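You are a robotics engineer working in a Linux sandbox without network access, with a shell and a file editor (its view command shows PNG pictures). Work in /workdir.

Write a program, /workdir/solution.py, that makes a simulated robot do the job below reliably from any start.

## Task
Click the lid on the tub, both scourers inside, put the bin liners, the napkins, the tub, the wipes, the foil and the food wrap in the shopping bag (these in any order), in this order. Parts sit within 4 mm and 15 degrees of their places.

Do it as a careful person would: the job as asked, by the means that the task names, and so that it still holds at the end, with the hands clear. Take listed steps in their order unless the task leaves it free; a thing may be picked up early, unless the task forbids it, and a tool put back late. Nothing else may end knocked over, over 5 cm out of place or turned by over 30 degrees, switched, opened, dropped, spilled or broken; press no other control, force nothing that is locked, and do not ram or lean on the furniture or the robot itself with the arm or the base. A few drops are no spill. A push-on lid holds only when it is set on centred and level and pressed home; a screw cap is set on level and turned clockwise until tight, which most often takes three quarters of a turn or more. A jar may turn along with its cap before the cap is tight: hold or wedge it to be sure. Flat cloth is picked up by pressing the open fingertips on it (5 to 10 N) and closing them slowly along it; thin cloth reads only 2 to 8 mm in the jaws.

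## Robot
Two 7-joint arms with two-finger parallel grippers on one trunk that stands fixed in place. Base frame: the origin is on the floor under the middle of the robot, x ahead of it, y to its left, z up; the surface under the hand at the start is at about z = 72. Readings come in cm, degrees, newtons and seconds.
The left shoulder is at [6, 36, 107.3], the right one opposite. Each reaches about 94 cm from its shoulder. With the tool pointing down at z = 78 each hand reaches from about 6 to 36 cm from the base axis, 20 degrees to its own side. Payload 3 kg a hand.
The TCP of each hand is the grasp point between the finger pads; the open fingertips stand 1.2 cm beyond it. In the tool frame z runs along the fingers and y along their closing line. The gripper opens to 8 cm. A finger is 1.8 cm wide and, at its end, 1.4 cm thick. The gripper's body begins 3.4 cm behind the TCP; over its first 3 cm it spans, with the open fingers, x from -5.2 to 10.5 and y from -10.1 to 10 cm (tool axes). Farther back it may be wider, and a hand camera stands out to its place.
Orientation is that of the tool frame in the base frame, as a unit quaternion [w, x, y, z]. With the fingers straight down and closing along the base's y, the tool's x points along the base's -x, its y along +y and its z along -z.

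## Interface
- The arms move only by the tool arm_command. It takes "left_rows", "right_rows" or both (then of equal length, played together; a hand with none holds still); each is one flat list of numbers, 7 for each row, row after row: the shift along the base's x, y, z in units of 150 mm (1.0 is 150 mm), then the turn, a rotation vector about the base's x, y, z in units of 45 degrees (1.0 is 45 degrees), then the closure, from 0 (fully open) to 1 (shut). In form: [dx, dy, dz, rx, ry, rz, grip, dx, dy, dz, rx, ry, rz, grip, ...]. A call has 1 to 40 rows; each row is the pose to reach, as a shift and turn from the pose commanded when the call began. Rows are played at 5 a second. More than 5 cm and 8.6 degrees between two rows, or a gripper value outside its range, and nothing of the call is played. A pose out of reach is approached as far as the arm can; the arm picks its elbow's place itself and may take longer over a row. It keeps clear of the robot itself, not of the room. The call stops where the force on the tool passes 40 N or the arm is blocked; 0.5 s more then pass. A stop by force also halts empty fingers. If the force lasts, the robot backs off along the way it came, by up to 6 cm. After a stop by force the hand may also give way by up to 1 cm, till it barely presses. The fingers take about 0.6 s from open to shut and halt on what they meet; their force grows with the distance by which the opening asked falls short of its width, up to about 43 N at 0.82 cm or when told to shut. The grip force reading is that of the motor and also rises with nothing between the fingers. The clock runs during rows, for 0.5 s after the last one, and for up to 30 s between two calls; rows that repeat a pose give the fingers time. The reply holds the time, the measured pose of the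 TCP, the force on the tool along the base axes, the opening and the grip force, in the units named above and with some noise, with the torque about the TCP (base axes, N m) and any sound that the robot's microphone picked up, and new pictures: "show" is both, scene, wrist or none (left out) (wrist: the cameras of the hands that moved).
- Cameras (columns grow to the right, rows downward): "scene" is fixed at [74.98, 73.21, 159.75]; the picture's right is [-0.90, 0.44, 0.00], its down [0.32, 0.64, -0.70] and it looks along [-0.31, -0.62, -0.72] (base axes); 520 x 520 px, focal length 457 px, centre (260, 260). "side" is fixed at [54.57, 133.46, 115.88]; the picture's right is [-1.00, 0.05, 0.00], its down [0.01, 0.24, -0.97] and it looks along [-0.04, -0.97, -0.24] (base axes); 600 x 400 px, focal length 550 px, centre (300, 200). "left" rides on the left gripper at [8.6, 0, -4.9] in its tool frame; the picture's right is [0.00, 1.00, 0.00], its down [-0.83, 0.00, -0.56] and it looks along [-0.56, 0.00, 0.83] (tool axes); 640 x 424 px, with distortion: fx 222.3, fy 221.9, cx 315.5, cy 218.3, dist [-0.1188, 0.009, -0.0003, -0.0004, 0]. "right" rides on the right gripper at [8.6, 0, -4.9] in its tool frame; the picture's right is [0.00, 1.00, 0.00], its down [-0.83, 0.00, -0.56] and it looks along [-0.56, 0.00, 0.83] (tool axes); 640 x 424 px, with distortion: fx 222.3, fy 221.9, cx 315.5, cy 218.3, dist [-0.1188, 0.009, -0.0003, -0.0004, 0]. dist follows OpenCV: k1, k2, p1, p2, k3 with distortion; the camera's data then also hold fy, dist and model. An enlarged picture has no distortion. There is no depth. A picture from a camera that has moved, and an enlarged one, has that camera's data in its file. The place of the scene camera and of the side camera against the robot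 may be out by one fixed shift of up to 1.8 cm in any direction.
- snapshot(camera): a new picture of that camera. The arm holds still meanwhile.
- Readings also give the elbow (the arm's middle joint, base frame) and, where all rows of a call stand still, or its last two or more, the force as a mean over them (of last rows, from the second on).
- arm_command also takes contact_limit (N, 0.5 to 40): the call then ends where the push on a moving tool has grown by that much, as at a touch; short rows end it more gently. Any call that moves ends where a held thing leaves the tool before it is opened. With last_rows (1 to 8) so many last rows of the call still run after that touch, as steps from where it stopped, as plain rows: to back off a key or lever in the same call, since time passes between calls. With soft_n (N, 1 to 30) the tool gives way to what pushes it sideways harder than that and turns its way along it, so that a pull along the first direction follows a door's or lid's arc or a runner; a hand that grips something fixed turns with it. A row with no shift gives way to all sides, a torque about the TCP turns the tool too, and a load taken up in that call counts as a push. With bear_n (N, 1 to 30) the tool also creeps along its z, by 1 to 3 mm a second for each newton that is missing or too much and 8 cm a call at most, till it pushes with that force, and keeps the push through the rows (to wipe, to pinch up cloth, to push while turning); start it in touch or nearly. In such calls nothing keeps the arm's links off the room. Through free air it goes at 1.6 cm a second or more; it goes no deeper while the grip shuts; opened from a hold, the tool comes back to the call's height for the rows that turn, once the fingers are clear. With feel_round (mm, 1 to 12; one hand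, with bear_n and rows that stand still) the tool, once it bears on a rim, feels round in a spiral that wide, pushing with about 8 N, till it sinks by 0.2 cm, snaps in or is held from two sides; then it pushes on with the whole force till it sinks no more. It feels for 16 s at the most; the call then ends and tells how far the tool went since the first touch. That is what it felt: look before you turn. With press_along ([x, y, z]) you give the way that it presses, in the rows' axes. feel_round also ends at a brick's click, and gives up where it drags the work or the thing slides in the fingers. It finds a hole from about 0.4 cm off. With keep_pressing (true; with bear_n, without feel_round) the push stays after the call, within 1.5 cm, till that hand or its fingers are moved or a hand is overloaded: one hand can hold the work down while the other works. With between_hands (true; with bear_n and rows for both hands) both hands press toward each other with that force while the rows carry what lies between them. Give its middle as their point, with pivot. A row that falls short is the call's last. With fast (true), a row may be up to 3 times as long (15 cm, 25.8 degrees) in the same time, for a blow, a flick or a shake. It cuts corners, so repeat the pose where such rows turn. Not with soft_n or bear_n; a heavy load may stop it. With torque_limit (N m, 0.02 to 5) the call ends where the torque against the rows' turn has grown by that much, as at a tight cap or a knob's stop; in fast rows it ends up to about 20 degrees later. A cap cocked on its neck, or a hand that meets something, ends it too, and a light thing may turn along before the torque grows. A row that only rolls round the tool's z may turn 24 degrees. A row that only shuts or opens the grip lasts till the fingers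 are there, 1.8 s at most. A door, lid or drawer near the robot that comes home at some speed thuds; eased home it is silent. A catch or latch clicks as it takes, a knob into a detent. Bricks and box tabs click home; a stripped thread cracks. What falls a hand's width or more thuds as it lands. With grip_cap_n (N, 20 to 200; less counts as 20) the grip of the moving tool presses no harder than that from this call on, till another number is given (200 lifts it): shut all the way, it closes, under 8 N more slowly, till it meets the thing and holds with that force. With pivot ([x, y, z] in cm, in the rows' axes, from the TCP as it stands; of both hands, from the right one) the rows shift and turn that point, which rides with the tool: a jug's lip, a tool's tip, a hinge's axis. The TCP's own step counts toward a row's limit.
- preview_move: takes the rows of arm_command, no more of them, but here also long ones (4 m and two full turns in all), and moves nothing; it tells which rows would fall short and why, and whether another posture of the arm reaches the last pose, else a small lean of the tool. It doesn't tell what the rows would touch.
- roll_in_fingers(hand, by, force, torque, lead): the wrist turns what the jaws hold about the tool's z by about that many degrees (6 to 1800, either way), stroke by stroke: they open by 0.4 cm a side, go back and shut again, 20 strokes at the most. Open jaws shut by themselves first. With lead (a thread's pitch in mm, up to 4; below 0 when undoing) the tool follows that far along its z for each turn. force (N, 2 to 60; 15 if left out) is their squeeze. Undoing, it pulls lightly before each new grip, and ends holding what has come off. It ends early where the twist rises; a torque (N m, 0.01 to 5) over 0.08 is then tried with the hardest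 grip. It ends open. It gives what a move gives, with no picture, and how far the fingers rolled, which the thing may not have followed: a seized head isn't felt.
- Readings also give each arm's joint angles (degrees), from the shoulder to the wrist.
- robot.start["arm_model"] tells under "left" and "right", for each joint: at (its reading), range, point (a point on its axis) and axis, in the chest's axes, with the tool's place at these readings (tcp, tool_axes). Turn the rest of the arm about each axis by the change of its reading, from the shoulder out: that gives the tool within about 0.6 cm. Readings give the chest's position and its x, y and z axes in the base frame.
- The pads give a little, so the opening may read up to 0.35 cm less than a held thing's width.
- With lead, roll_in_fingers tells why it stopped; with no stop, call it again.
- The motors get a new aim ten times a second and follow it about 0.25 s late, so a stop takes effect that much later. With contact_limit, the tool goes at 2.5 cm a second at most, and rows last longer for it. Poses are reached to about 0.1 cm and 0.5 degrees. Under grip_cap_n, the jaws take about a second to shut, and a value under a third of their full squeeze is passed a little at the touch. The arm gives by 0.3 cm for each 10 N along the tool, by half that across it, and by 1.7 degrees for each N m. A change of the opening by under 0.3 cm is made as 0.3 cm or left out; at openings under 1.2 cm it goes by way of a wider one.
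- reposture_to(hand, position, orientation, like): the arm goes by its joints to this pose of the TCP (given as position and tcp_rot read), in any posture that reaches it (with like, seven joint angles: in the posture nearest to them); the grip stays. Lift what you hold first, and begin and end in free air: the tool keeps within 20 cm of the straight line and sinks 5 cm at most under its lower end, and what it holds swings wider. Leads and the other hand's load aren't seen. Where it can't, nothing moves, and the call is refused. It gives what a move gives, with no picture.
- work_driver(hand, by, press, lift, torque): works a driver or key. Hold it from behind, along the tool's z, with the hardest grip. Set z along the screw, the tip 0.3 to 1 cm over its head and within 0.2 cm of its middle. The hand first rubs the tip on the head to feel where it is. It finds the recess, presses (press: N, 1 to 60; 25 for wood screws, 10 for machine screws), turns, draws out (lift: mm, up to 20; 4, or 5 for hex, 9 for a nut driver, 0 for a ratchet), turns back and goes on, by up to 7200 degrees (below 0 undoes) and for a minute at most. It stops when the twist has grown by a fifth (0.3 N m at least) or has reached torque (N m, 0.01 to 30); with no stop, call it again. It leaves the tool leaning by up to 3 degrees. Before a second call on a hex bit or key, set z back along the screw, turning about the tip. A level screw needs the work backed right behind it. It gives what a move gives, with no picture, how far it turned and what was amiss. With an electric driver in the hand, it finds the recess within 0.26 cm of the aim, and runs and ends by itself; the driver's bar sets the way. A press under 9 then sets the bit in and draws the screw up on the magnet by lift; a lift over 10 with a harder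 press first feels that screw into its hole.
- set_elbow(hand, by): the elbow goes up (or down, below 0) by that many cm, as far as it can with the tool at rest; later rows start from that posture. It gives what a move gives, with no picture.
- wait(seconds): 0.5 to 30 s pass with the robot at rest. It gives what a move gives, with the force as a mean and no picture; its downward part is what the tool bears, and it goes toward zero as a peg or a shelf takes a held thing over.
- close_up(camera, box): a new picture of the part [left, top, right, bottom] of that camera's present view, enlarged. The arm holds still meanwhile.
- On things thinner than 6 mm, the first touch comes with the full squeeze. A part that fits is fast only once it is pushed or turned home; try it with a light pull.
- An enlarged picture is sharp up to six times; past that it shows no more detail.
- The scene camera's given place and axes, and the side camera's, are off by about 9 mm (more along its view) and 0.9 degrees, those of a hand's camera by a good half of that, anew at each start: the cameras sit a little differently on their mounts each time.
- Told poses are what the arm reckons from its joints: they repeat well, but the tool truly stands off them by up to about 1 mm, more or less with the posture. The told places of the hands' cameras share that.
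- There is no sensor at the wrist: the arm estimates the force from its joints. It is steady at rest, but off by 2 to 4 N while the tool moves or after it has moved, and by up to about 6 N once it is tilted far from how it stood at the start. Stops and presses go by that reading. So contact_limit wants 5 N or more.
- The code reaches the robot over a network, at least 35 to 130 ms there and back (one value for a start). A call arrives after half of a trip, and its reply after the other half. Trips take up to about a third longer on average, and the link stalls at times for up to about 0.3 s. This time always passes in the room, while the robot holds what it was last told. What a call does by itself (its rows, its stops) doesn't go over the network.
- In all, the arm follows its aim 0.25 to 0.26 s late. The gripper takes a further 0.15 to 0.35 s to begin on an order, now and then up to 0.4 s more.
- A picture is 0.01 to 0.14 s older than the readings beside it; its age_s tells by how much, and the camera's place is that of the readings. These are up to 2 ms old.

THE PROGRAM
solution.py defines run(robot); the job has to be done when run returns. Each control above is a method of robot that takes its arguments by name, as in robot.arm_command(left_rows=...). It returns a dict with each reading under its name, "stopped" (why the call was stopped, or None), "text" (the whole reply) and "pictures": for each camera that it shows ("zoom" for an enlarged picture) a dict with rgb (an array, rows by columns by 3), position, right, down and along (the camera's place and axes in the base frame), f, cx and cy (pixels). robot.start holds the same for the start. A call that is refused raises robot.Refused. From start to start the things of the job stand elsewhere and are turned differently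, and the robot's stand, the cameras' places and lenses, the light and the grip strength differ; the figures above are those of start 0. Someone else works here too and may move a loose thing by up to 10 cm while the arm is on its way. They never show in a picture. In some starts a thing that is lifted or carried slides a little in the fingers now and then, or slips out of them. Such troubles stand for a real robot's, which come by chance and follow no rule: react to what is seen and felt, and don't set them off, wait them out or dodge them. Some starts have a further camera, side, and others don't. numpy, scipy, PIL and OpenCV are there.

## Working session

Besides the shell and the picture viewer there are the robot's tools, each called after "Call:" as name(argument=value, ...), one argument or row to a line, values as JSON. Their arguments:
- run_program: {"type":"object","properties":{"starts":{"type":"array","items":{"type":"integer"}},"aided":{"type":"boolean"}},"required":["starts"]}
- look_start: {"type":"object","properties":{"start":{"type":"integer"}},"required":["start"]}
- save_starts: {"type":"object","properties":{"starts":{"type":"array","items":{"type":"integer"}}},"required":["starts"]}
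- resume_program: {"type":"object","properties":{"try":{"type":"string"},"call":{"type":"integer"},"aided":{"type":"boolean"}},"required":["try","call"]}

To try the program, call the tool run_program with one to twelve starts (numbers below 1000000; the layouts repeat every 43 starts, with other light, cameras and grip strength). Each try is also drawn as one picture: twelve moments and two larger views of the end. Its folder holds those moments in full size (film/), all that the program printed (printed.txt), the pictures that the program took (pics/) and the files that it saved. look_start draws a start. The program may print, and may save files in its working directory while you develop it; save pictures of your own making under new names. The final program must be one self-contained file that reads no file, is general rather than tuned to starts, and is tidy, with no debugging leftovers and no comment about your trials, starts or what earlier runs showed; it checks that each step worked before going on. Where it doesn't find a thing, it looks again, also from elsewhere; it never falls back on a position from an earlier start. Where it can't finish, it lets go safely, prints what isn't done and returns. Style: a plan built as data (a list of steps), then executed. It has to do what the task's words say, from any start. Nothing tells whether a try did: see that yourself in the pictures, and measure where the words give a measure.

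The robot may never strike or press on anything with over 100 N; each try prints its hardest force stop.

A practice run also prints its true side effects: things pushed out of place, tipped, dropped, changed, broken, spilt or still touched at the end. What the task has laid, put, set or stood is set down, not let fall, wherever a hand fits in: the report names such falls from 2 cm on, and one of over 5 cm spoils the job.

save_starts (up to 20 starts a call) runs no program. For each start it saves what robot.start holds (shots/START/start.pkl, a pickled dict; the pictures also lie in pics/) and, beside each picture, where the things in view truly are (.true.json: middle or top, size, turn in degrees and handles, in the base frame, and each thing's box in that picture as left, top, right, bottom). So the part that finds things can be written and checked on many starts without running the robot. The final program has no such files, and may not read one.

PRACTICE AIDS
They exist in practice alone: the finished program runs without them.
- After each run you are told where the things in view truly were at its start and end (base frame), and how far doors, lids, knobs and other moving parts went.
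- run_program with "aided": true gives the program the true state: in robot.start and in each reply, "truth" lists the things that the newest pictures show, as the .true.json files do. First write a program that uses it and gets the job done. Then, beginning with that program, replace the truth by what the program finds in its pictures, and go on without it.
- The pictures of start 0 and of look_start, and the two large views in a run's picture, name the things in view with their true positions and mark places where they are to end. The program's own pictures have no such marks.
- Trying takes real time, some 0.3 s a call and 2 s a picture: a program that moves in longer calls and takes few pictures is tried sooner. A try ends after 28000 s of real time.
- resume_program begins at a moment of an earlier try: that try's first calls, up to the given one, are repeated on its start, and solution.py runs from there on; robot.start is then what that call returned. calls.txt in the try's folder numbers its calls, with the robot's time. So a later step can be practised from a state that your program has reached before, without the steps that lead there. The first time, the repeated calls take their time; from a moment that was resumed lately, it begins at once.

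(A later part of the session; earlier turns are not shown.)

```bash
cd /workdir && cat dev/aided_eyes.py dev/trace.py dev/build.sh dev/mock.py dev/mocksum.sh dev/x1.py dev/m.py; ls runs; ls runs/010_start0 | head -20
```

```text
# ---- development only: eyes that use the truth
TRUE_NAMES = {'tub lid': 'lid'}
def true_solid(t, name):
    yaw = t.get('yaw', 0) + (90 if name in ('wipes', 'food wrap', 'bin liners') else 0)
    k = KINDS[name]
    return Solid(vec(*t['centre']), yaw, vec(*k.size), k.roll)


class Eyes:
    def __init__(s, robot, world, arms):
        s.robot, s.world, s.arms = robot, world, arms

    def take(s, truth, load=None):
        w = s.world
        for t in truth:
            n = TRUE_NAMES.get(t['name'], t['name'])
            if n == 'shopping bag':
                c = np.array(t['corners'])
                if w.bag is None:
                    w.bag = BAG.at(t['centre'][0] - .7, t['centre'][1], 0.)
                    w.table = Solid(vec(w.bag.centre[0] + 10.8, w.bag.centre[1], 72), 0., vec(55, 120, 0))
                elif abs(t['centre'][1] - w.bag.centre[1]) > .3 or True:
                    pass
                continue
            if n == 'steel scourer':
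                free = [k for k in SCOURERS if k not in w.seated and not (load and load.name == k)]
                if not free or t['centre'][2] > 73.9: continue
                d = [np.linalg.norm(w.loose[k].centre - t['centre']) if k in w.loose else 4. for k in free]
                n = free[int(np.argmin(d))]
            if n not in KINDS or (load and load.name == n) or n in w.packed: continue
            if 'closed tub' in w.loose or 'closed tub' in w.packed or (load and load.name == 'closed tub'):
                if n == 'lid': continue
                if n == 'tub':
                    if 'closed tub' in w.loose:
                        w.loose['closed tub'] = KINDS['closed tub'].at(*t['centre'][:2], t['yaw'])
                    continue
            if 'yaw' not in t and n in w.loose: t = dict(t, yaw=w.loose[n].yaw - (90 if n in ('wipes', 'food wrap', 'bin liners') else 0))
            so = true_solid(t, n)
            if n in w.loose: so = replace(so, yaw=nearest_turn(so.yaw, w.loose[n].yaw, 180))
            w.loose[n] = KINDS[n].at(*so.centre[:2], so.yaw)

    def first_look(s):
        s.take(s.robot.start['truth'])

    def observe(s, hand, load=None):
        r = s.robot.snapshot(camera=hand)
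        s.take(r['truth'], load)
        return s.arms.pose[hand].at


# ---- development only: log of calls, pictures and beliefs
import pickle as _pickle, time as _time
class _Spy:
    def __init__(s, robot):
        s._r = robot; s.start = robot.start; s.Refused = robot.Refused; s.n = 0; s.shots = []; s.log = open('log.txt', 'w'); s.t = 0; s.job = None
    def __getattr__(s, name):
        f = getattr(s._r, name)
        def call(**k):
            s.n += 1
            try: r = f(**k)
            except s.Refused as e:
                s.say('REFUSED', name, e); raise
            s.t = r.get('time', s.t)
            if name == 'arm_command':
                h = 'left' if 'left_rows' in k else 'right'
                extra = [x[:160] for x in r['text'].split('\n') if not x.startswith(('left_', 'right_', 'time', 'chest', 'truth', 'stops so', 'left joints', 'right joints'))]
                s.say(h[0], len(k[h + '_rows']) // 7, r[h + '_position'], 'F', r[h + '_contact_force'], 'w', r[h + '_grip_width'], {a: b for a, b in k.items() if 'rows' not in a and 'cap' not in a} or '', *extra)
            elif name == 'preview_move':
                if 'fall short' in r['text']: s.say('preview', r['text'][:300].replace('\n', ' | '))
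            elif name in ('snapshot', 'close_up'):
                j = s.job; h = k['camera']
                s.shots.append(dict(n=s.n, t=s.t, hand=h, truth=r.get('truth'), step=s.step, pose=dict(vars(j.arms.pose[h])), width=j.arms.width(h),
                    load=j.load and (j.load.name, dict(vars(j.load.grip))), seated=dict(j.world.seated), packed={n: dict(vars(j.world.from_bag(x))) for n, x in j.world.packed.items()},
                    loose={n: dict(vars(x)) for n, x in j.world.loose.items()}, bag=j.world.bag and dict(vars(j.world.bag)), cam={a: b for a, b in list(r['pictures'].values())[0].items() if a != 'rgb'}))
                _pickle.dump(s.shots, open('shots.pkl', 'wb'))
                s.say('shot', len(s.shots) - 1, h)
            return r
        return call
    def say(s, *a):
        print(f'#{s.n} t={s.t}', *a, file=s.log, flush=True)
_run, _carry, _print = run, Job.carry_out, print
def _carry_out(self, step, arguments):
    spy = self.arms.robot; spy.job = self; spy.step = step.__name__ + ' ' + str(arguments[:1]); spy.say('=====', spy.step)
    return _carry(self, step, arguments)
Job.carry_out = _carry_out
def _wrap(cls, name, fmt):
    f = getattr(cls, name)
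    def g(self, *a, **k):
        t = _time.process_time(); r = f(self, *a, **k); self.arms.robot.say(name, f'{_time.process_time() - t:.1f}s', fmt(a, r)); return r
    setattr(cls, name, g)
def _p(p): return f'{p.at.round(1)} y{p.yaw:.0f} p{p.pitch:.0f} r{p.roll:.0f}'
def _w(w): return w and f'{w.hand} c{w.cost:.1f} {_p(w.end)} o{w.opening:.1f} {w.grip and round(w.grip.along, 2)} step{(w.hover.at - w.end.at)[:2].round(1)}'
_wrap(Planner, 'transfer', lambda a, r: f'{a[0]} {_w(r)}')
_wrap(Planner, 'placement', lambda a, r: f'{a[0]} {_w(r)}')
_wrap(Planner, 'shove', lambda a, r: f'{a[0]} {r and _w(r[0])} {r and r[1].round(1)}')
_wrap(Planner, 'free_spots', lambda a, r: f'{a[0]} {a[2]} {len(r)}')
_wrap(Planner, 'handle_arc', lambda a, r: r and f'{r[0]} {_p(r[1][1])} {_p(r[1][-2])}')
_wrap(Planner, 'viewpoint', lambda a, r: r and f'{r[0]} {_p(r[1])}')
def run(robot):
    global print
    spy = _Spy(robot)
    def print(*a, **k):
        _print(*a, **k)
        if not k: spy.say('PRINT', *a)
    _run(spy)
    _print('end', spy.t)
#!/bin/bash
# build.sh aided|trace|final
cd /workdir
case $1 in
 aided) cat src/[a-d]_*.py dev/aided_eyes.py src/f_*.py dev/trace.py > ${2:-solution.py};;
 trace) cat src/[a-f]_*.py dev/trace.py > ${2:-solution.py};;
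 final) cat src/[a-f]_*.py > ${2:-solution.py};;
esac
# kinematic stand-in: checks the planner's choices on the saved layouts
import sys,os,pickle,importlib.util,numpy as np,time
sys.path.insert(0,'/workdir/dev')
from truths import truth
from scipy.spatial.transform import Rotation as Rot
os.system('/workdir/dev/build.sh aided /tmp/mock_sol.py')
sp=importlib.util.spec_from_file_location('ms','/tmp/mock_sol.py'); M=importlib.util.module_from_spec(sp); sys.modules['ms']=M; sp.loader.exec_module(M)
class R:
    class Refused(Exception): pass
    def __init__(s,n):
        s.start=pickle.load(open(f'/workdir/shots/{n}/start.pkl','rb')); s.start['truth']=truth(n); s.r={k:v for k,v in s.start.items() if k not in('pictures','truth')}; s.r['text']='heard: snap'
    def preview_move(s,**k): return dict(text='ok')
    def snapshot(s,camera): return dict(truth=[],pictures={'a':{}})
    def arm_command(s,**k):
        h='left' if 'left_rows' in k else 'right'; rows=np.reshape(k[h+'_rows'],(-1,7)); assert len(rows)<=40
        pp=np.vstack([[0]*3,rows[:,:3]*15]); assert np.linalg.norm(np.diff(pp,axis=0),axis=1).max()<5
        rr=Rot.from_rotvec(np.vstack([[0]*3,rows[:,3:6]*45]),degrees=True); assert np.degrees((rr[1:]*rr[:-1].inv()).magnitude()).max()<8.6
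        r=dict(s.r); r[h+'_position']=list((np.array(r[h+'_position'])+pp[-1]).round(2)); w,x,y,z=r[h+'_tcp_rot']
        x,y,z,w=(rr[-1]*Rot.from_quat([x,y,z,w])).as_quat(); r[h+'_tcp_rot']=[w,x,y,z]; r['time']=round(r['time']+.2*len(rows)+.6,1)
        if rows[-1,6]<1: r[h+'_grip_width']=8*(1-rows[-1,6])
        elif not s.spy.job.load:
            L=s.spy.job.world.loose.values(); t=min(L,key=lambda t:t.distance(r[h+'_position'])); r[h+'_grip_width']=t.size[1]-.1
        r[h+'_position']=[float(v) for v in r[h+'_position']]; s.r=r; return r
for n in map(int,sys.argv[1:]):
    os.makedirs(f'/tmp/mock/{n}',exist_ok=True); os.chdir(f'/tmp/mock/{n}')
    r=R(n); I=M._Spy.__init__
    def init(s,rb,I=I): I(s,rb); rb.spy=s
    M._Spy.__init__=init; t=time.time(); print('--- start',n); M.run(r); M._Spy.__init__=I; print('cpu',round(time.time()-t,1))
#!/bin/bash
for s in "$@"; do echo "--- $s"; grep -E 'Setback|shove|Not done' /tmp/mock/$s/log.txt | cut -c1-150 | head -4; grep -E 'placement' /tmp/mock/$s/log.txt | uniq -f 4 -w 12 | awk '{printf "%s:%s ", $5, $0 ~ /c[0-9]/ ? substr($0, match($0,/ c[0-9]/)+2,3) : "-"} END {print ""}'; done

def x_lid(self):
    A=self.arms; rb=A.robot
    var=int(rb.start['pictures']['left']['rgb'].sum())%2
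    def tr(tag):
        r=rb.snapshot(camera=A.working); T={t['name']:t for t in r['truth']}
        print(tag,[(T[n]['centre'],T[n].get('tilt')) for n in('tub','tub lid') if n in T]); return T
    def heard(): return ''.join(x[6:] for x in A.reply['text'].split('\n') if x.startswith('heard'))
    def seat():
        tub=self.find('tub'); return [Goal(KINDS['lid'].at(*tub.centre[:2],tub.yaw,TABLE_Z+LID_SEAT),beside=('tub',))]
    self.make_room_for_tub(); self.fetch('lid',seat); way=self.bring(seat); h=way.hand
    def press(cap,z0):
        A.closure[h]=1.; A.play(h,[A.pose[h]]*3,grip_cap_n=cap); out=[]
        for i in range(22):
            rb_=rb.arm_command(**{h+'_rows':[0,0,-.1/15,0,0,0,1.]*2}); A.read(rb_)
            f=A.reply[h+'_contact_force']; out.append(f'{A.pose[h].at[2]-z0:.2f}:{f[2]:.0f}{heard()}')
            if heard() or f[2]>36 or A.reply['stopped']: break
        print('press',cap,'ff',A.reply[h+'_finger_force'],'w',A.width(h),f,*out)
    A.go(h,way.end.shifted(.8*UP),step=.5)
    press([30,45][var],way.end.at[2]); A.open(h,8); A.play(h,[A.pose[h]],grip_cap_n=20); A.go(h,way.hover); T=tr('after')
    self.load=None
    for z,step in [(73.4,.3),(73.4,2),(75.2,.3),(75.2,2),(74.3,.3),(74.3,2)]:
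        c=T['tub']['centre']; p=replace(way.end,at=vec(c[0],c[1],z),pitch=0)
        A.go(h,p.shifted(3*UP)); A.go(h,p,step=1); w=A.shut(h); s=heard()
        A.go(h,p.shifted(1.8*UP),step=step); s+='/'+heard(); T=tr(f'z{z} step{step} w{w} {s} F{A.reply[h+"_contact_force"][2]}')
        if T['tub']['centre'][2]<74: break
        A.go(h,p.shifted(.05*UP),step=.5); A.open(h,8)
PLAN[1:]=[('x',x_lid)]
PLAN[0]=('s',lambda s:s.eyes.first_look())
TRIES=1
import cv2,numpy as np,sys
# m.py out ncols scale files...
out=sys.argv[1]; n=int(sys.argv[2]); sc=float(sys.argv[3])
ims=[cv2.imread(f) for f in sys.argv[4:]]
H=max(i.shape[0] for i in ims); W=max(i.shape[1] for i in ims)
L=[]
for f,i in zip(sys.argv[4:],ims):
    c=np.zeros((H,W,3),np.uint8); c[:i.shape[0],:i.shape[1]]=i
    c=cv2.resize(c,None,fx=sc,fy=sc,interpolation=cv2.INTER_AREA if sc<1 else cv2.INTER_CUBIC)
    cv2.putText(c,f.split('/')[-1][:-4],(3,14),0,0.5,(0,255,255),1); L.append(c)
while len(L)%n: L.append(L[0]*0)
cv2.imwrite(out,np.vstack([np.hstack(L[i:i+n]) for i in range(0,len(L),n)]))
003_start8
004_start8
005_start8
006_start0
006_start2
006_start3
007_start0
007_start2
007_start8
008_start0
009_start0
009_start10
009_start11
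009_start13
009_start14
009_start16
009_start17
009_start19
009_start22
009_start24
009_start27
009_start6
010_start0
010_start1
010_start10
010_start14
010_start17
010_start27
010_start3
010_start8
011_start0
011_start1
011_start15
011_start2
011_start22
011_start3
011_start4
011_start6
011_start7
011_start8
calls.txt
film
film.png
log.txt
pics
printed.txt
shots.pkl
solution.py
```

View /workdir/start0/pics/000_scene.png

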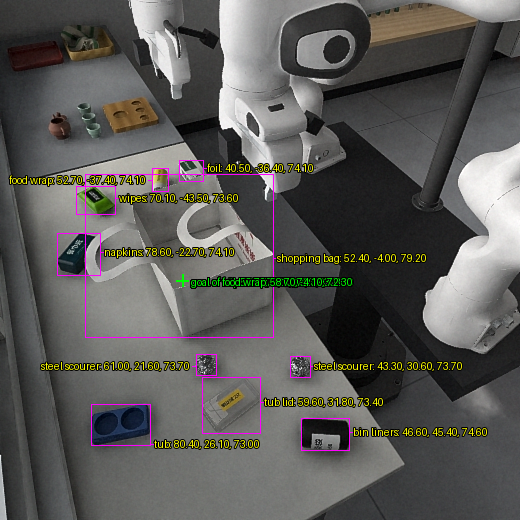

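```bash
cd /workdir && grep -h preview runs/010_*/log.txt | grep -i "fall short" | cut -c1-420 | sed -E 's/^[0-9. ]+//' | awk '{print}' | head -70
```

```text
#91 t=122.9 preview right hand would fall short: row 7, 8, 9, 10 (row 7: the arm would meet the other arm; short by 13.3 cm and 15.0 degrees; another posture of the arm reaches the last pose)
#92 t=122.9 preview right hand would fall short: row 6, 7, 8, 9 (row 6: the arm would meet the other arm; short by 8.4 cm and 9.0 degrees; another posture of the arm reaches the last pose)
#93 t=122.9 preview right hand would fall short: row 7, 8, 9, 10 (row 7: the arm would meet the other arm; short by 13.2 cm and 16.0 degrees; another posture of the arm reaches the last pose)
#94 t=122.9 preview right hand would fall short: row 7, 8, 9, 10 (row 7: the arm would meet the other arm; short by 8.0 cm and 8.0 degrees; another posture of the arm reaches the last pose)
#95 t=122.9 preview right hand would fall short: row 7, 8, 9, 10 (row 7: the arm would meet the other arm; short by 13.2 cm and 17.0 degrees; another posture of the arm reaches the last pose)
#96 t=122.9 preview right hand would fall short: row 7, 8, 9, 10 (row 7: the arm would meet the other arm; short by 15.4 cm and 19.0 degrees; another posture of the arm reaches the last pose)
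#97 t=122.9 preview right hand would fall short: row 7, 8, 9, 10 (row 7: the arm would meet the other arm; short by 12.3 cm and 18.0 degrees; another posture of the arm reaches the last pose)
#98 t=122.9 preview right hand would fall short: row 7, 8, 9, 10 (row 7: the arm would meet the other arm; short by 14.3 cm and 21.0 degrees; another posture of the arm reaches the last pose)
#99 t=122.9 preview right hand would fall short: row 6, 7, 8, 9 (row 6: the arm would meet the other arm; short by 9.0 cm and 7.0 degrees; another posture of the arm reaches the last pose)
#100 t=122.9 preview right hand would fall short: row 8, 9, 10, 11 (row 8: the arm would meet the other arm; short by 8.4 cm and 251.0 degrees; another posture of the arm reaches the last pose)
#101 t=122.9 preview right hand would fall short: row 6, 7, 8, 9 (row 6: the arm would meet the other arm; short by 8.3 cm and 10.0 degrees; another posture of the arm reaches the last pose)
#102 t=122.9 preview right hand would fall short: row 7, 8, 9, 10 (row 7: the arm would meet the other arm; short by 7.3 cm and 6.0 degrees; another posture of the arm reaches the last pose)
#103 t=122.9 preview right hand would fall short: row 7, 8, 9, 10 (row 7: the arm would meet the other arm; short by 13.3 cm and 15.0 degrees; another posture of the arm reaches the last pose)
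#104 t=122.9 preview right hand would fall short: row 6, 7, 8, 9 (row 6: the arm would meet the other arm; short by 8.4 cm and 9.0 degrees; another posture of the arm reaches the last pose)
#105 t=122.9 preview right hand would fall short: row 7, 8, 9, 10 (row 7: the arm would meet the other arm; short by 13.2 cm and 16.0 degrees; another posture of the arm reaches the last pose)
#106 t=122.9 preview right hand would fall short: row 7, 8, 9, 10 (row 7: the arm would meet the other arm; short by 8.0 cm and 8.0 degrees; another posture of the arm reaches the last pose)
#107 t=122.9 preview right hand would fall short: row 7, 8, 9, 10 (row 7: the arm would meet the other arm; short by 13.2 cm and 17.0 degrees; another posture of the arm reaches the last pose)
#108 t=122.9 preview right hand would fall short: row 7, 8, 9, 10 (row 7: the arm would meet the other arm; short by 15.4 cm and 19.0 degrees; another posture of the arm reaches the last pose)
#109 t=122.9 preview right hand would fall short: row 7, 8, 9, 10 (row 7: the arm would meet the other arm; short by 12.3 cm and 18.0 degrees; another posture of the arm reaches the last pose)
#110 t=122.9 preview right hand would fall short: row 7, 8, 9, 10 (row 7: the arm would meet the other arm; short by 14.3 cm and 21.0 degrees; another posture of the arm reaches the last pose)
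#111 t=122.9 preview right hand would fall short: row 6, 7, 8, 9 (row 6: the arm would meet the other arm; short by 9.0 cm and 7.0 degrees; another posture of the arm reaches the last pose)
#112 t=122.9 preview right hand would fall short: row 8, 9, 10, 11 (row 8: the arm would meet the other arm; short by 8.4 cm and 251.0 degrees; another posture of the arm reaches the last pose)
#113 t=122.9 preview right hand would fall short: row 6, 7, 8, 9 (row 6: the arm would meet the other arm; short by 8.3 cm and 10.0 degrees; another posture of the arm reaches the last pose)
#114 t=122.9 preview right hand would fall short: row 7, 8, 9, 10 (row 7: the arm would meet the other arm; short by 7.3 cm and 6.0 degrees; another posture of the arm reaches the last pose)
#149 t=179.2 preview left hand would fall short: row 6, 7, 8, 9 (row 6: the arm would meet the other arm; short by 9.1 cm and 6.0 degrees; no clear posture reaches the last pose from here; it does with the tool turned by [-15.0, 0.0, 4.0] degrees about the base axes)
#150 t=179.2 preview left hand would fall short: row 9, 10, 11, 12 (row 9: the arm would meet the other arm; short by 10.7 cm and 41.0 degrees; no clear posture reaches the last pose from here; it does with the tool turned by [-15.0, 0.0, 4.0] degrees about the base axes)
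#151 t=179.2 preview left hand would fall short: row 6, 7, 8, 9 (row 6: the arm would meet the other arm; short by 9.5 cm and 8.0 degrees; no clear posture reaches the last pose from here; it does with the tool turned by [-15.0, 0.0, 4.0] degrees about the base axes)
#152 t=179.2 preview left hand would fall short: row 6, 7, 8, 9 (row 6: the arm would meet the other arm; short by 9.5 cm and 4.0 degrees; no clear posture reaches the last pose from here; it does with the tool turned by [-15.0, 0.0, 4.0] degrees about the base axes)
#153 t=179.2 preview left hand would fall short: row 9, 10, 11, 12 (row 9: the arm would meet the other arm; short by 11.1 cm and 42.0 degrees; no clear posture reaches the last pose from here; it does with the tool turned by [-15.0, 0.0, 4.0] degrees about the base axes)
#154 t=179.2 preview left hand would fall short: row 9, 10, 11, 12 (row 9: the arm would meet the other arm; short by 9.0 cm and 35.0 degrees; no clear posture reaches the last pose from here; it does with the tool turned by [-15.0, 0.0, 4.0] degrees about the base axes)
#155 t=179.2 preview left hand would fall short: row 6, 7, 8, 9 (row 6: the arm would meet the other arm; short by 10.7 cm and 11.0 degrees; no clear posture reaches the last pose from here; it does with the tool turned by [-15.0, 0.0, 4.0] degrees about the base axes)
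#156 t=179.2 preview left hand would fall short: row 6, 7, 8, 9 (row 6: the arm would meet the other arm; short by 10.5 cm and 4.0 degrees; no clear posture reaches the last pose from here; it does with the tool turned by [-15.0, 0.0, 4.0] degrees about the base axes)
#157 t=179.2 preview left hand would fall short: row 9, 10, 11, 12 (row 9: the arm would meet the other arm; short by 11.4 cm and 43.0 degrees; no clear posture reaches the last pose from here; it does with the tool turned by [-15.0, 0.0, 4.0] degrees about the base axes)
#158 t=179.2 preview left hand would fall short: row 9, 10, 11, 12 (row 9: the arm would meet the other arm; short by 10.2 cm and 40.0 degrees; no clear posture reaches the last pose from here; it does with the tool turned by [-15.0, 0.0, 4.0] degrees about the base axes)
#159 t=179.2 preview left hand would fall short: row 8, 9, 10, 11 (row 8: the arm would meet the other arm; short by 8.7 cm and 39.0 degrees; no clear posture reaches the last pose from here; it does with the tool turned by [-14.0, 2.0, 4.0] degrees about the base axes)
#160 t=179.2 preview left hand would fall short: row 8, 9, 10, 11 (row 8: the arm would meet the other arm; short by 11.1 cm and 52.0 degrees; no clear posture reaches the last pose from here; it does with the tool turned by [20.0, -20.0, -10.0] degrees about the base axes)
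#161 t=179.2 preview left hand would fall short: row 6, 7, 8, 9 (row 6: the arm would meet the other arm; short by 9.1 cm and 6.0 degrees; no clear posture reaches the last pose from here; it does with the tool turned by [-15.0, 0.0, 4.0] degrees about the base axes)
#162 t=179.2 preview left hand would fall short: row 9, 10, 11, 12 (row 9: the arm would meet the other arm; short by 10.7 cm and 41.0 degrees; no clear posture reaches the last pose from here; it does with the tool turned by [-15.0, 0.0, 4.0] degrees about the base axes)
#163 t=179.2 preview left hand would fall short: row 6, 7, 8, 9 (row 6: the arm would meet the other arm; short by 9.5 cm and 8.0 degrees; no clear posture reaches the last pose from here; it does with the tool turned by [-15.0, 0.0, 4.0] degrees about the base axes)
#164 t=179.2 preview left hand would fall short: row 6, 7, 8, 9 (row 6: the arm would meet the other arm; short by 9.5 cm and 4.0 degrees; no clear posture reaches the last pose from here; it does with the tool turned by [-15.0, 0.0, 4.0] degrees about the base axes)
#165 t=179.2 preview left hand would fall short: row 9, 10, 11, 12 (row 9: the arm would meet the other arm; short by 11.1 cm and 42.0 degrees; no clear posture reaches the last pose from here; it does with the tool turned by [-15.0, 0.0, 4.0] degrees about the base axes)
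#166 t=179.2 preview left hand would fall short: row 9, 10, 11, 12 (row 9: the arm would meet the other arm; short by 9.0 cm and 35.0 degrees; no clear posture reaches the last pose from here; it does with the tool turned by [-15.0, 0.0, 4.0] degrees about the base axes)
#167 t=179.2 preview left hand would fall short: row 6, 7, 8, 9 (row 6: the arm would meet the other arm; short by 10.7 cm and 11.0 degrees; no clear posture reaches the last pose from here; it does with the tool turned by [-15.0, 0.0, 4.0] degrees about the base axes)
#168 t=179.2 preview left hand would fall short: row 6, 7, 8, 9 (row 6: the arm would meet the other arm; short by 10.5 cm and 4.0 degrees; no clear posture reaches the last pose from here; it does with the tool turned by [-15.0, 0.0, 4.0] degrees about the base axes)
#169 t=179.2 preview left hand would fall short: row 9, 10, 11, 12 (row 9: the arm would meet the other arm; short by 11.4 cm and 43.0 degrees; no clear posture reaches the last pose from here; it does with the tool turned by [-15.0, 0.0, 4.0] degrees about the base axes)
#170 t=179.2 preview left hand would fall short: row 9, 10, 11, 12 (row 9: the arm would meet the other arm; short by 10.2 cm and 40.0 degrees; no clear posture reaches the last pose from here; it does with the tool turned by [-15.0, 0.0, 4.0] degrees about the base axes)
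#171 t=179.2 preview left hand would fall short: row 8, 9, 10, 11 (row 8: the arm would meet the other arm; short by 8.7 cm and 39.0 degrees; no clear posture reaches the last pose from here; it does with the tool turned by [-14.0, 2.0, 4.0] degrees about the base axes)
#172 t=179.2 preview left hand would fall short: row 8, 9, 10, 11 (row 8: the arm would meet the other arm; short by 11.1 cm and 52.0 degrees; no clear posture reaches the last pose from here; it does with the tool turned by [20.0, -20.0, -10.0] degrees about the base axes)
#230 t=272.6 preview right hand would fall short: row 8, 9, 10, 11 (row 8: the arm would meet the other arm; short by 9.4 cm and 34.0 degrees; no clear posture reaches the last pose from here; it does with the tool turned by [15.0, -1.0, 0.0] degrees about the base axes)
#231 t=272.6 preview right hand would fall short: row 7, 8, 9, 10 (row 7: the arm would meet the other arm; short by 7.5 cm and 11.0 degrees; no clear posture reaches the last pose from here; it does with the tool turned by [15.0, -1.0, 0.0] degrees about the base axes)
#232 t=272.6 preview right hand would fall short: row 8, 9, 10, 11 (row 8: the arm would meet the other arm; short by 10.8 cm and 37.0 degrees; no clear posture reaches the last pose from here; it does with the tool turned by [30.0, -2.0, 0.0] degrees about the base axes)
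#233 t=272.6 preview right hand would fall short: row 7, 8, 9, 10 (row 7: the arm would meet the other arm; short by 8.3 cm and 12.0 degrees; no clear posture reaches the last pose from here; it does with the tool turned by [30.0, -2.0, 0.0] degrees about the base axes)
#234 t=272.6 preview right hand would fall short: row 10, 11, 12, 13, 14 (row 10: the arm would meet the other arm; short by 3.9 cm and 34.0 degrees; no clear posture reaches the last pose from here; it does with the tool turned by [-2.0, -30.0, 0.0] degrees about the base axes)
#235 t=272.6 preview right hand would fall short: row 8, 9, 10, 11 (row 8: the arm would meet the other arm; short by 8.3 cm and 133.0 degrees; no clear posture reaches the last pose from here; it does with the tool turned by [-2.0, -30.0, 0.0] degrees about the base axes)
#236 t=272.6 preview right hand would fall short: row 8, 9, 10, 11 (row 8: the arm would meet the other arm; short by 9.1 cm and 35.0 degrees; no clear posture reaches the last pose from here; it does with the tool turned by [29.0, -2.0, -5.0] degrees about the base axes)
#237 t=272.6 preview right hand would fall short: row 7, 8, 9, 10 (row 7: the arm would meet the other arm; short by 13.0 cm and 19.0 degrees; no clear posture reaches the last pose from here; it does with the tool turned by [29.0, -2.0, -5.0] degrees about the base axes)
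#238 t=272.6 preview right hand would fall short: row 10, 11, 12, 13, 14 (row 10: the arm would meet the other arm; short by 0.4 cm and 4.0 degrees; no clear posture reaches the last pose from here; it does with the tool turned by [-5.0, -30.0, 0.0] degrees about the base axes)
#239 t=272.6 preview right hand would fall short: row 8, 9, 10, 11 (row 8: the arm would meet the other arm; short by 7.9 cm and 153.0 degrees; no clear posture reaches the last pose from here; it does with the tool turned by [-5.0, -30.0, 0.0] degrees about the base axes)
#240 t=272.6 preview left hand would fall short: row 7, 8, 9, 10 (row 7: joint 7 at its end (1 is at the shoulder); short by 14.1 cm and 124.0 degrees; another posture of the arm reaches the last pose)
#241 t=272.6 preview right hand would fall short: row 7, 8, 9, 10 (row 7: the arm would meet the other arm; short by 11.0 cm and 16.0 degrees; no clear posture reaches the last pose from here; it does with the tool turned by [29.0, -2.0, -5.0] degrees about the base axes)
#242 t=272.6 preview right hand would fall short: row 8, 9, 10, 11 (row 8: the arm would meet the other arm; short by 9.4 cm and 34.0 degrees; no clear posture reaches the last pose from here; it does with the tool turned by [15.0, -1.0, 0.0] degrees about the base axes)
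#243 t=272.6 preview right hand would fall short: row 7, 8, 9, 10 (row 7: the arm would meet the other arm; short by 7.5 cm and 11.0 degrees; no clear posture reaches the last pose from here; it does with the tool turned by [15.0, -1.0, 0.0] degrees about the base axes)
#244 t=272.6 preview right hand would fall short: row 8, 9, 10, 11 (row 8: the arm would meet the other arm; short by 10.8 cm and 37.0 degrees; no clear posture reaches the last pose from here; it does with the tool turned by [30.0, -2.0, 0.0] degrees about the base axes)
#245 t=272.6 preview right hand would fall short: row 7, 8, 9, 10 (row 7: the arm would meet the other arm; short by 8.3 cm and 12.0 degrees; no clear posture reaches the last pose from here; it does with the tool turned by [30.0, -2.0, 0.0] degrees about the base axes)
#246 t=272.6 preview right hand would fall short: row 10, 11, 12, 13, 14 (row 10: the arm would meet the other arm; short by 3.9 cm and 34.0 degrees; no clear posture reaches the last pose from here; it does with the tool turned by [-2.0, -30.0, 0.0] degrees about the base axes)
#247 t=272.6 preview right hand would fall short: row 8, 9, 10, 11 (row 8: the arm would meet the other arm; short by 8.3 cm and 133.0 degrees; no clear posture reaches the last pose from here; it does with the tool turned by [-2.0, -30.0, 0.0] degrees about the base axes)
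#248 t=272.6 preview right hand would fall short: row 8, 9, 10, 11 (row 8: the arm would meet the other arm; short by 9.1 cm and 35.0 degrees; no clear posture reaches the last pose from here; it does with the tool turned by [29.0, -2.0, -5.0] degrees about the base axes)
#249 t=272.6 preview right hand would fall short: row 7, 8, 9, 10 (row 7: the arm would meet the other arm; short by 13.0 cm and 19.0 degrees; no clear posture reaches the last pose from here; it does with the tool turned by [29.0, -2.0, -5.0] degrees about the base axes)
#250 t=272.6 preview right hand would fall short: row 10, 11, 12, 13, 14 (row 10: the arm would meet the other arm; short by 0.4 cm and 4.0 degrees; no clear posture reaches the last pose from here; it does with the tool turned by [-5.0, -30.0, 0.0] degrees about the base axes)
#251 t=272.6 preview right hand would fall short: row 8, 9, 10, 11 (row 8: the arm would meet the other arm; short by 7.9 cm and 153.0 degrees; no clear posture reaches the last pose from here; it does with the tool turned by [-5.0, -30.0, 0.0] degrees about the base axes)
```

```bash
cd /workdir && for d in runs/010_*; do echo "== $d"; grep -E 'preview|=====|transfer|placement' $d/log.txt | grep -v "other arm" | cut -c1-260 | sed -E 's/would fall short: //; s/ \(1 is at the shoulder\)//; s/another posture of the arm reaches the last pose/ALT/' | awk '/preview/{n++; if(n<=3)print; next} {n=0; print}' | uniq -f 3 | head -60; done 2>/dev/null | head -170
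```

```text
== runs/010_start0
#0 t=0 ===== survey []
#8 t=10.1 ===== seat_scourer ['first scourer']
#9 t=10.1 transfer 0.1s first scourer left c0.0 [61.  21.6 74.6] y-60 p0 r0 o6.8 0 step[0. 0.]
#16 t=19.0 transfer 0.0s first scourer left c0.0 [61.  21.6 74.6] y-60 p0 r0 o6.8 0 step[0. 0.]
#23 t=31.8 placement 0.0s first scourer left c0.2 [78.1 26.7 75.5] y-14 p0 r0 o6.8 0 step[0. 0.]
#26 t=34.1 placement 0.0s first scourer left c0.0 [78.1 26.7 75.5] y-14 p0 r0 o6.8 0 step[0. 0.]
#33 t=42.6 ===== seat_scourer ['second scourer']
#34 t=42.6 transfer 0.1s second scourer left c0.0 [43.3 30.6 74.6] y0 p-15 r0 o6.8 0 step[0. 0.]
#37 t=45.5 transfer 0.2s second scourer left c0.0 [43.3 30.6 74.6] y0 p-15 r0 o6.8 0 step[0. 0.]
#44 t=56.8 placement 0.0s second scourer left c0.2 [82.7 25.5 75.5] y-14 p-15 r0 o6.8 0 step[0. 0.]
#47 t=60.0 placement 0.0s second scourer left c0.0 [82.7 25.5 75.5] y-14 p-15 r0 o6.8 0 step[0. 0.]
#54 t=68.9 ===== click_lid []
#55 t=68.9 transfer 0.0s lid left c0.0 [59.6 31.8 74.2] y13 p0 r0 o8.0 0 step[0. 0.]
#65 t=82.7 placement 0.0s lid left c0.2 [80.4 26.1 75.7] y-14 p0 r0 o8.0 0 step[0. 0.]
#68 t=84.7 placement 0.0s lid left c0.1 [80.4 26.1 75.7] y-14 p0 r0 o8.0 0 step[0. 0.]
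#75 t=95.5 ===== fold_handle_out []
#90 t=122.9 ===== put_in_bag ['food wrap']
#102 t=122.9 transfer 3.5s food wrap None
#123 t=141.4 transfer 2.0s food wrap right c0.0 [ 52.7 -37.4  74.7] y69 p15 r0 o6.8 0 step[0. 0.]
#126 t=146.6 transfer 1.9s food wrap right c0.0 [ 52.7 -37.4  74.7] y69 p15 r0 o6.8 0 step[0. 0.]
#136 t=163.7 placement 0.0s food wrap right c1.0 [ 52.1 -10.8  75. ] y39 p15 r-10 o4.9 0 step[-0.1  2.1]
#148 t=179.2 ===== put_in_bag ['bin liners']
#160 t=179.2 transfer 2.6s bin liners None
#172 t=179.2 transfer 3.0s bin liners None
#182 t=199.3 transfer 2.4s bin liners left c0.0 [46.6 45.4 75.2] y61 p0 r0 o7.8 0 step[0. 0.]
#203 t=229.0 transfer 2.3s bin liners left c0.0 [46.8 45.8 75.2] y-29 p0 r0 o7.8 0 step[0. 0.]
#217 t=254.5 placement 0.1s bin liners left c1.7 [49.   3.9 75.5] y44 p0 r20 o5.9 0 step[ 0.4 -1.2]
#221 t=260.1 placement 0.1s bin liners left c1.4 [49.   3.9 75.5] y44 p0 r20 o5.9 0 step[ 0.4 -1.2]
#229 t=272.6 ===== put_in_bag ['foil']
#240 t=272.6 preview left hand row 7, 8, 9, 10 (row 7: joint 7 at its end; short by 14.1 cm and 124.0 degrees; ALT)
#241 t=272.6 transfer 1.1s foil None
#252 t=272.6 preview left hand row 7, 8, 9, 10 (row 7: joint 7 at its end; short by 14.1 cm and 124.0 degrees; ALT)
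#253 t=272.6 transfer 1.0s foil None
#262 t=285.4 transfer 0.4s foil right c0.0 [ 40.5 -36.4  75.3] y-87 p0 r0 o6.8 0 step[0. 0.]
#266 t=291.0 transfer 0.5s foil right c0.0 [ 40.5 -36.4  75.3] y-87 p0 r0 o6.8 0 step[0. 0.]
#276 t=305.6 placement 0.0s foil right c1.5 [51.7 -3.2 75.6] y42 p0 r0 o4.9 0 step[0. 0.]
#280 t=312.2 placement 0.0s foil right c1.2 [51.7 -3.2 75.6] y42 p0 r0 o4.9 0 step[0. 0.]
#288 t=324.0 ===== put_in_bag ['closed tub']
#290 t=324.0 preview left hand row 3, 4, 5, 6, 7, 8, 9, 10, 11 (row 3: joint 7 at its end; short by 1.9 cm and 27.0 degrees; no clear posture reaches the last pose from here; it does with the tool turned by [28.0, -12.0
#294 t=324.0 preview left hand row 3, 4, 5, 6, 7, 8, 9, 10, 11 (row 3: joint 7 at its end; short by 1.8 cm and 25.0 degrees; no clear posture reaches the last pose from here; it does with the tool turned by [29.0, -8.0,
#296 t=324.0 preview left hand row 3, 4, 5, 6, 7, 8, 9, 10, 11 (row 3: joint 7 at its end; short by 2.1 cm and 28.0 degrees; no clear posture reaches the last pose from here; it does with the tool turned by [28.0, -12.0
#300 t=324.0 transfer 0.9s closed tub None
#302 t=324.0 preview left hand row 3, 4, 5, 6, 7, 8, 9, 10, 11 (row 3: joint 7 at its end; short by 1.9 cm and 27.0 degrees; no clear posture reaches the last pose from here; it does with the tool turned by [28.0, -12.0
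#306 t=324.0 preview left hand row 3, 4, 5, 6, 7, 8, 9, 10, 11 (row 3: joint 7 at its end; short by 1.8 cm and 25.0 degrees; no clear posture reaches the last pose from here; it does with the tool turned by [29.0, -8.0,
#308 t=324.0 preview left hand row 3, 4, 5, 6, 7, 8, 9, 10, 11 (row 3: joint 7 at its end; short by 2.1 cm and 28.0 degrees; no clear posture reaches the last pose from here; it does with the tool turned by [28.0, -12.0
#312 t=324.0 transfer 0.8s closed tub None
#322 t=340.7 preview left hand row 8, 9, 10, 11 (row 8: joint 7 at its end; short by 2.0 cm and 39.0 degrees; ALT)
#323 t=340.7 preview left hand row 3, 4, 5, 6, 7, 8, 9, 10, 11 (row 3: joint 7 at its end; short by 1.9 cm and 27.0 degrees; ALT)
#324 t=340.7 preview left hand row 8, 9, 10, 11 (row 8: joint 7 at its end; short by 2.0 cm and 40.0 degrees; ALT)
#333 t=340.7 transfer 0.9s closed tub None
#334 t=340.7 preview left hand row 8, 9, 10, 11 (row 8: joint 7 at its end; short by 2.0 cm and 39.0 degrees; ALT)
#335 t=340.7 preview left hand row 3, 4, 5, 6, 7, 8, 9, 10, 11 (row 3: joint 7 at its end; short by 1.9 cm and 27.0 degrees; ALT)
#336 t=340.7 preview left hand row 8, 9, 10, 11 (row 8: joint 7 at its end; short by 2.0 cm and 40.0 degrees; ALT)
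#345 t=340.7 transfer 0.9s closed tub None
#355 t=356.8 preview left hand row 8, 9, 10, 11 (row 8: joint 2, 7 at its end; short by 2.1 cm and 39.0 degrees; ALT)
#356 t=356.8 preview left hand row 3, 4, 5, 6, 7, 8, 9, 10, 11 (row 3: joint 7 at its end; short by 1.9 cm and 27.0 degrees; ALT)
#357 t=356.8 preview left hand row 8, 9, 10, 11 (row 8: joint 7 at its end; short by 2.0 cm and 40.0 degrees; ALT)
#366 t=356.8 transfer 0.8s closed tub None
#367 t=356.8 preview left hand row 8, 9, 10, 11 (row 8: joint 2, 7 at its end; short by 2.1 cm and 39.0 degrees; ALT)
#368 t=356.8 preview left hand row 3, 4, 5, 6, 7, 8, 9, 10, 11 (row 3: joint 7 at its end; short by 1.9 cm and 27.0 degrees; ALT)
== runs/010_start1
#0 t=0 ===== survey []
#8 t=8.7 ===== seat_scourer ['first scourer']
#9 t=8.7 transfer 0.1s first scourer right c0.0 [30.4 26.6 74.6] y0 p0 r0 o6.8 0 step[0. 0.]
#12 t=13.3 transfer 0.0s first scourer right c0.0 [30.4 26.6 74.6] y0 p0 r0 o6.8 0 step[0. 0.]
#22 t=26.4 placement 0.0s first scourer right c0.2 [36.1 15.7 75.5] y80 p0 r0 o6.8 0 step[0. 0.]
#25 t=29.7 placement 0.0s first scourer right c0.0 [36.1 15.7 75.5] y80 p0 r0 o6.8 0 step[0. 0.]
#32 t=38.3 ===== seat_scourer ['second scourer']
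#44 t=38.3 transfer 1.3s second scourer None
#45 t=38.3 transfer 3.3s second scourer left c0.0 [66.6 -1.4 74.6] y-90 p-15 r0 o6.8 0 step[0. 0.]
#50 t=56.3 transfer 1.4s second scourer left c0.0 [66.6 -1.4 74.6] y-90 p-15 r0 o6.8 0 step[0. 0.]
#53 t=59.7 transfer 1.2s second scourer left c0.0 [66.6 -1.4 74.6] y-90 p-15 r0 o6.8 0 step[0. 0.]
#60 t=73.0 placement 0.0s second scourer left c0.1 [67.   0.  74.6] y-90 p-15 r0 o6.8 0 step[0. 0.]
#71 t=82.6 transfer 0.2s second scourer left c0.4 [67.   0.  74.6] y-90 p0 r0 o6.8 0 step[0. 0.]
#81 t=95.0 placement 0.0s second scourer left c0.2 [35.4 11.1 75.5] y-100 p0 r0 o6.8 0 step[0. 0.]
#85 t=99.3 placement 0.0s second scourer left c0.1 [35.4 11.1 75.5] y-100 p0 r0 o6.8 0 step[0. 0.]
#88 t=101.2 placement 0.0s second scourer left c0.0 [35.4 11.1 75.5] y-100 p0 r0 o6.8 0 step[0. 0.]
#95 t=109.8 ===== click_lid []
#96 t=109.8 transfer 0.0s lid left c0.0 [42.1 35.1 74.2] y-46 p0 r0 o8.0 0 step[0. 0.]
#106 t=124.1 placement 0.0s lid left c0.2 [35.8 13.4 75.7] y-100 p0 r0 o8.0 0 step[0. 0.]
#109 t=126.6 placement 0.0s lid left c0.0 [35.8 13.4 75.7] y-100 p0 r0 o8.0 0 step[0. 0.]
#121 t=149.0 ===== fold_handle_out []
#136 t=172.1 ===== put_in_bag ['food wrap']
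#148 t=172.1 transfer 2.8s food wrap None
#169 t=188.4 transfer 2.0s food wrap right c0.0 [ 39.6 -47.6  74.7] y81 p15 r10 o6.2 0 step[0. 0.]
#173 t=195.2 transfer 1.9s food wrap right c0.0 [ 39.6 -47.6  74.7] y81 p15 r10 o6.2 0 step[0. 0.]
#183 t=211.8 placement 0.0s food wrap right c1.1 [ 42.1 -20.8  75. ] y39 p15 r-10 o4.9 0 step[-0.1  2.1]
#187 t=215.9 placement 0.0s food wrap right c1.0 [ 42.1 -20.8  75. ] y39 p15 r-10 o4.9 0 step[-0.1  2.1]
#195 t=227.3 ===== put_in_bag ['bin liners']
#196 t=227.3 transfer 4.5s bin liners right c0.3 [55.2 22.6 75.2] y16 p0 r0 o7.8 0 step[0. 0.]
#203 t=242.7 transfer 4.4s bin liners right c0.3 [55.2 22.6 75.2] y16 p0 r0 o7.8 0 step[0. 0.]
#210 t=257.6 placement 0.1s bin liners right c1.5 [39.  -6.1 75.5] y44 p0 r20 o5.9 0 step[ 0.4 -1.2]
#214 t=262.0 placement 0.1s bin liners right c1.4 [39.  -6.1 75.5] y44 p0 r20 o5.9 0 step[ 0.4 -1.2]
#222 t=274.1 ===== put_in_bag ['foil']
#223 t=274.1 transfer 1.0s foil right c2.0 [ 31.7 -44.7  75.3] y-88 p0 r0 o6.8 1.2 step[8. 0.]
#237 t=297.6 placement 0.0s foil right c1.2 [ 42.6 -12.4  75.6] y42 p0 r0 o4.9 1.2 step[0. 0.]
#241 t=304.1 placement 0.0s foil right c0.9 [ 42.6 -12.4  75.6] y42 p0 r0 o4.9 1.2 step[0. 0.]
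#249 t=315.7 ===== put_in_bag ['closed tub']
#256 t=315.7 transfer 1.0s closed tub right c2.0 [36.  14.3 74.3] y80 p0 r0 o8.0 1.2 step[0. 0.]
#271 t=324.4 transfer 0.9s closed tub right c2.0 [36.  14.3 74.3] y80 p0 r0 o8.0 1.2 step[0. 0.]
#278 t=336.0 placement 0.0s closed tub right c1.2 [ 37.5 -18.1  78.9] y164 p0 r0 o6.5 1.2 step[0.9 1.3]
#282 t=341.3 placement 0.0s closed tub right c1.0 [ 37.5 -18.1  78.9] y164 p0 r0 o6.5 1.2 step[0.9 1.3]
#290 t=352.1 ===== put_in_bag ['napkins']
#291 t=352.1 transfer 0.1s napkins right c0.0 [ 60.9 -35.1  75.2] y183 p0 r0 o8.0 0 step[0. 0.]
#295 t=356.1 preview right hand row 8, 9, 10, 11 (row 8: joint 2, 7 at its end; short by 2.0 cm and 70.0 degrees; ALT)
#296 t=356.1 preview right hand row 8, 9, 10, 11 (row 8: joint 2, 7 at its end; short by 5.6 cm and 74.0 degrees; ALT)
#297 t=356.1 preview right hand row 8, 9, 10, 11 (row 8: joint 7 at its end; short by 2.0 cm and 68.0 degrees; ALT)
#306 t=356.1 transfer 0.7s napkins None
#307 t=356.1 preview right hand row 8, 9, 10, 11 (row 8: joint 2, 7 at its end; short by 2.0 cm and 70.0 degrees; ALT)
#308 t=356.1 preview right hand row 8, 9, 10, 11 (row 8: joint 2, 7 at its end; short by 5.6 cm and 74.0 degrees; ALT)
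#309 t=356.1 preview right hand row 8, 9, 10, 11 (row 8: joint 7 at its end; short by 2.0 cm and 68.0 degrees; ALT)
#318 t=356.1 transfer 0.8s napkins None
#326 t=369.0 transfer 0.2s napkins right c0.0 [ 60.9 -35.1  75.2] y183 p0 r0 o8.0 0 step[0. 0.]
#329 t=372.0 preview right hand row 8, 9, 10, 11 (row 8: joint 2, 7 at its end; short by 2.0 cm and 70.0 degrees; ALT)
#330 t=372.0 preview right hand row 8, 9, 10, 11 (row 8: joint 2, 7 at its end; short by 5.8 cm and 75.0 degrees; ALT)
#331 t=372.0 preview right hand row 8, 9, 10, 11 (row 8: joint 2, 7 at its end; short by 1.9 cm and 68.0 degrees; ALT)
#340 t=372.0 transfer 0.8s napkins None
#341 t=372.0 preview right hand row 8, 9, 10, 11 (row 8: joint 2, 7 at its end; short by 2.0 cm and 70.0 degrees; ALT)
#342 t=372.0 preview right hand row 8, 9, 10, 11 (row 8: joint 2, 7 at its end; short by 5.8 cm and 75.0 degrees; ALT)
#343 t=372.0 preview right hand row 8, 9, 10, 11 (row 8: joint 2, 7 at its end; short by 1.9 cm and 68.0 degrees; ALT)
#352 t=372.0 transfer 0.8s napkins None
== runs/010_start10
#0 t=0 ===== survey []
#7 t=9.1 ===== seat_scourer ['first scourer']
#8 t=9.1 transfer 0.3s tub left c0.4 [36.3 66.4 73.6] y-15 p0 r0 o8.0 -2.5 step[0. 0.]
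#21 t=25.7 placement 0.0s tub left c0.2 [32.5 66.  73.6] y0 p0 r0 o8.0 -2.5 step[0. 0.]
#32 t=35.5 transfer 0.0s first scourer left c0.0 [50.7 72.9 74.6] y0 p0 r0 o6.8 0 step[0. 0.]
#42 t=47.0 placement 0.0s first scourer left c0.1 [37.4 66.1 75.5] y-0 p0 r0 o6.8 0 step[0. 0.]
#45 t=48.6 placement 0.0s first scourer left c0.0 [37.4 66.1 75.5] y-0 p0 r0 o6.8 0 step[0. 0.]
#52 t=56.8 ===== seat_scourer ['second scourer']
#53 t=56.8 transfer 0.0s second scourer left c0.9 [41.  56.9 74.6] y-90 p-15 r0 o6.8 0 step[0. 0.]
#68 t=75.6 placement 0.0s second scourer left c0.2 [32.6 66.1 75.5] y-0 p-15 r0 o6.8 0 step[0. 0.]
#71 t=79.0 placement 0.0s second scourer left c0.0 [32.6 66.1 75.5] y-0 p-15 r0 o6.8 0 step[0. 0.]
#78 t=87.2 ===== click_lid []
#79 t=87.2 transfer 0.6s lid left c0.6 [63.8 49.5 74.2] y-111 p-15 r0 o8.0 -1.2 step[0. 8.]
#89 t=103.3 placement 0.0s lid left c0.3 [33.9 66.1 75.7] y-0 p-15 r0 o8.0 -1.2 step[0. 0.]
#93 t=109.1 placement 0.0s lid left c0.1 [33.9 66.1 75.7] y-0 p-15 r0 o8.0 -1.2 step[0. 0.]
#96 t=111.4 placement 0.0s lid left c0.0 [33.9 66.1 75.7] y-0 p-15 r0 o8.0 -1.2 step[0. 0.]
#108 t=131.2 ===== fold_handle_out []
#123 t=156.1 ===== put_in_bag ['food wrap']
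#124 t=156.1 transfer 2.8s food wrap left c0.0 [43.9  1.  74.7] y-91 p15 r0 o6.3 0 step[0. 0.]
#127 t=162.6 transfer 2.7s food wrap left c0.0 [43.9  1.  74.7] y-91 p15 r0 o6.3 0 step[0. 0.]
#137 t=179.9 placement 0.0s food wrap left c1.3 [42.1 29.2 75. ] y39 p15 r-10 o4.9 0 step[-0.1  2.1]
#141 t=186.3 placement 0.0s food wrap left c1.0 [42.1 29.2 75. ] y39 p15 r-10 o4.9 0 step[-0.1  2.1]
#149 t=197.7 ===== put_in_bag ['bin liners']
#150 t=197.7 transfer 1.8s bin liners left c0.0 [61.8 77.6 75.2] y39 p0 r0 o7.8 0 step[0. 0.]
#154 t=204.6 transfer 2.2s bin liners left c0.0 [61.8 77.6 75.2] y39 p0 r0 o7.8 0 step[0. 0.]
#157 t=208.7 transfer 2.3s bin liners left c0.0 [61.8 77.6 75.2] y39 p0 r0 o7.8 0 step[0. 0.]
#164 t=220.6 placement 0.1s bin liners left c1.5 [39.  43.9 75.5] y44 p0 r20 o5.9 0 step[ 0.4 -1.2]
#168 t=225.2 placement 0.1s bin liners left c1.4 [39.  43.9 75.5] y44 p0 r20 o5.9 0 step[ 0.4 -1.2]
#176 t=236.6 ===== put_in_bag ['foil']
#177 t=236.6 transfer 0.3s foil left c0.0 [31.5  3.5 75.3] y-91 p0 r0 o6.8 0 step[0. 0.]
#190 t=254.8 placement 0.0s foil left c1.3 [41.7 36.8 75.6] y-138 p0 r0 o4.9 0 step[0. 0.]
#194 t=258.9 placement 0.0s foil left c1.2 [41.7 36.8 75.6] y-138 p0 r0 o4.9 0 step[0. 0.]
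#202 t=270.0 ===== put_in_bag ['closed tub']
#203 t=270.0 transfer 0.6s closed tub left c0.0 [34.8 66.1 74.3] y0 p0 r0 o8.0 0 step[0. 0.]
#207 t=276.8 transfer 0.7s closed tub left c0.0 [34.8 66.1 74.3] y0 p0 r0 o8.0 0 step[0. 0.]
#217 t=289.6 placement 0.0s closed tub left c2.0 [38.7 31.6 78.9] y-196 p0 r0 o6.5 0 step[0.9 1.3]
#222 t=298.5 placement 0.0s closed tub left c1.5 [38.7 31.6 78.9] y-196 p0 r0 o6.5 0 step[0.9 1.3]
#230 t=309.2 ===== put_in_bag ['napkins']
#231 t=309.2 preview left hand row 8, 9, 10, 11 (row 8: joint 2, 7 at its end; short by 5.7 cm and 94.0 degrees; ALT)
#232 t=309.2 preview left hand row 8, 9, 10, 11 (row 8: joint 2, 7 at its end; short by 5.6 cm and 91.0 degrees; ALT)
#233 t=309.2 preview left hand row 8, 9, 10, 11 (row 8: joint 2, 7 at its end; short by 5.6 cm and 92.0 degrees; ALT)
#242 t=309.2 transfer 1.4s napkins None
#243 t=309.2 preview left hand row 8, 9, 10, 11 (row 8: joint 2, 7 at its end; short by 5.7 cm and 94.0 degrees; ALT)
#244 t=309.2 preview left hand row 8, 9, 10, 11 (row 8: joint 2, 7 at its end; short by 5.6 cm and 91.0 degrees; ALT)
#245 t=309.2 preview left hand row 8, 9, 10, 11 (row 8: joint 2, 7 at its end; short by 5.6 cm and 92.0 degrees; ALT)
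#254 t=309.2 transfer 1.5s napkins None
#262 t=320.4 transfer 0.2s napkins left c0.0 [65.8  6.8 75.2] y-102 p0 r0 o8.0 0 step[0. 0.]
```

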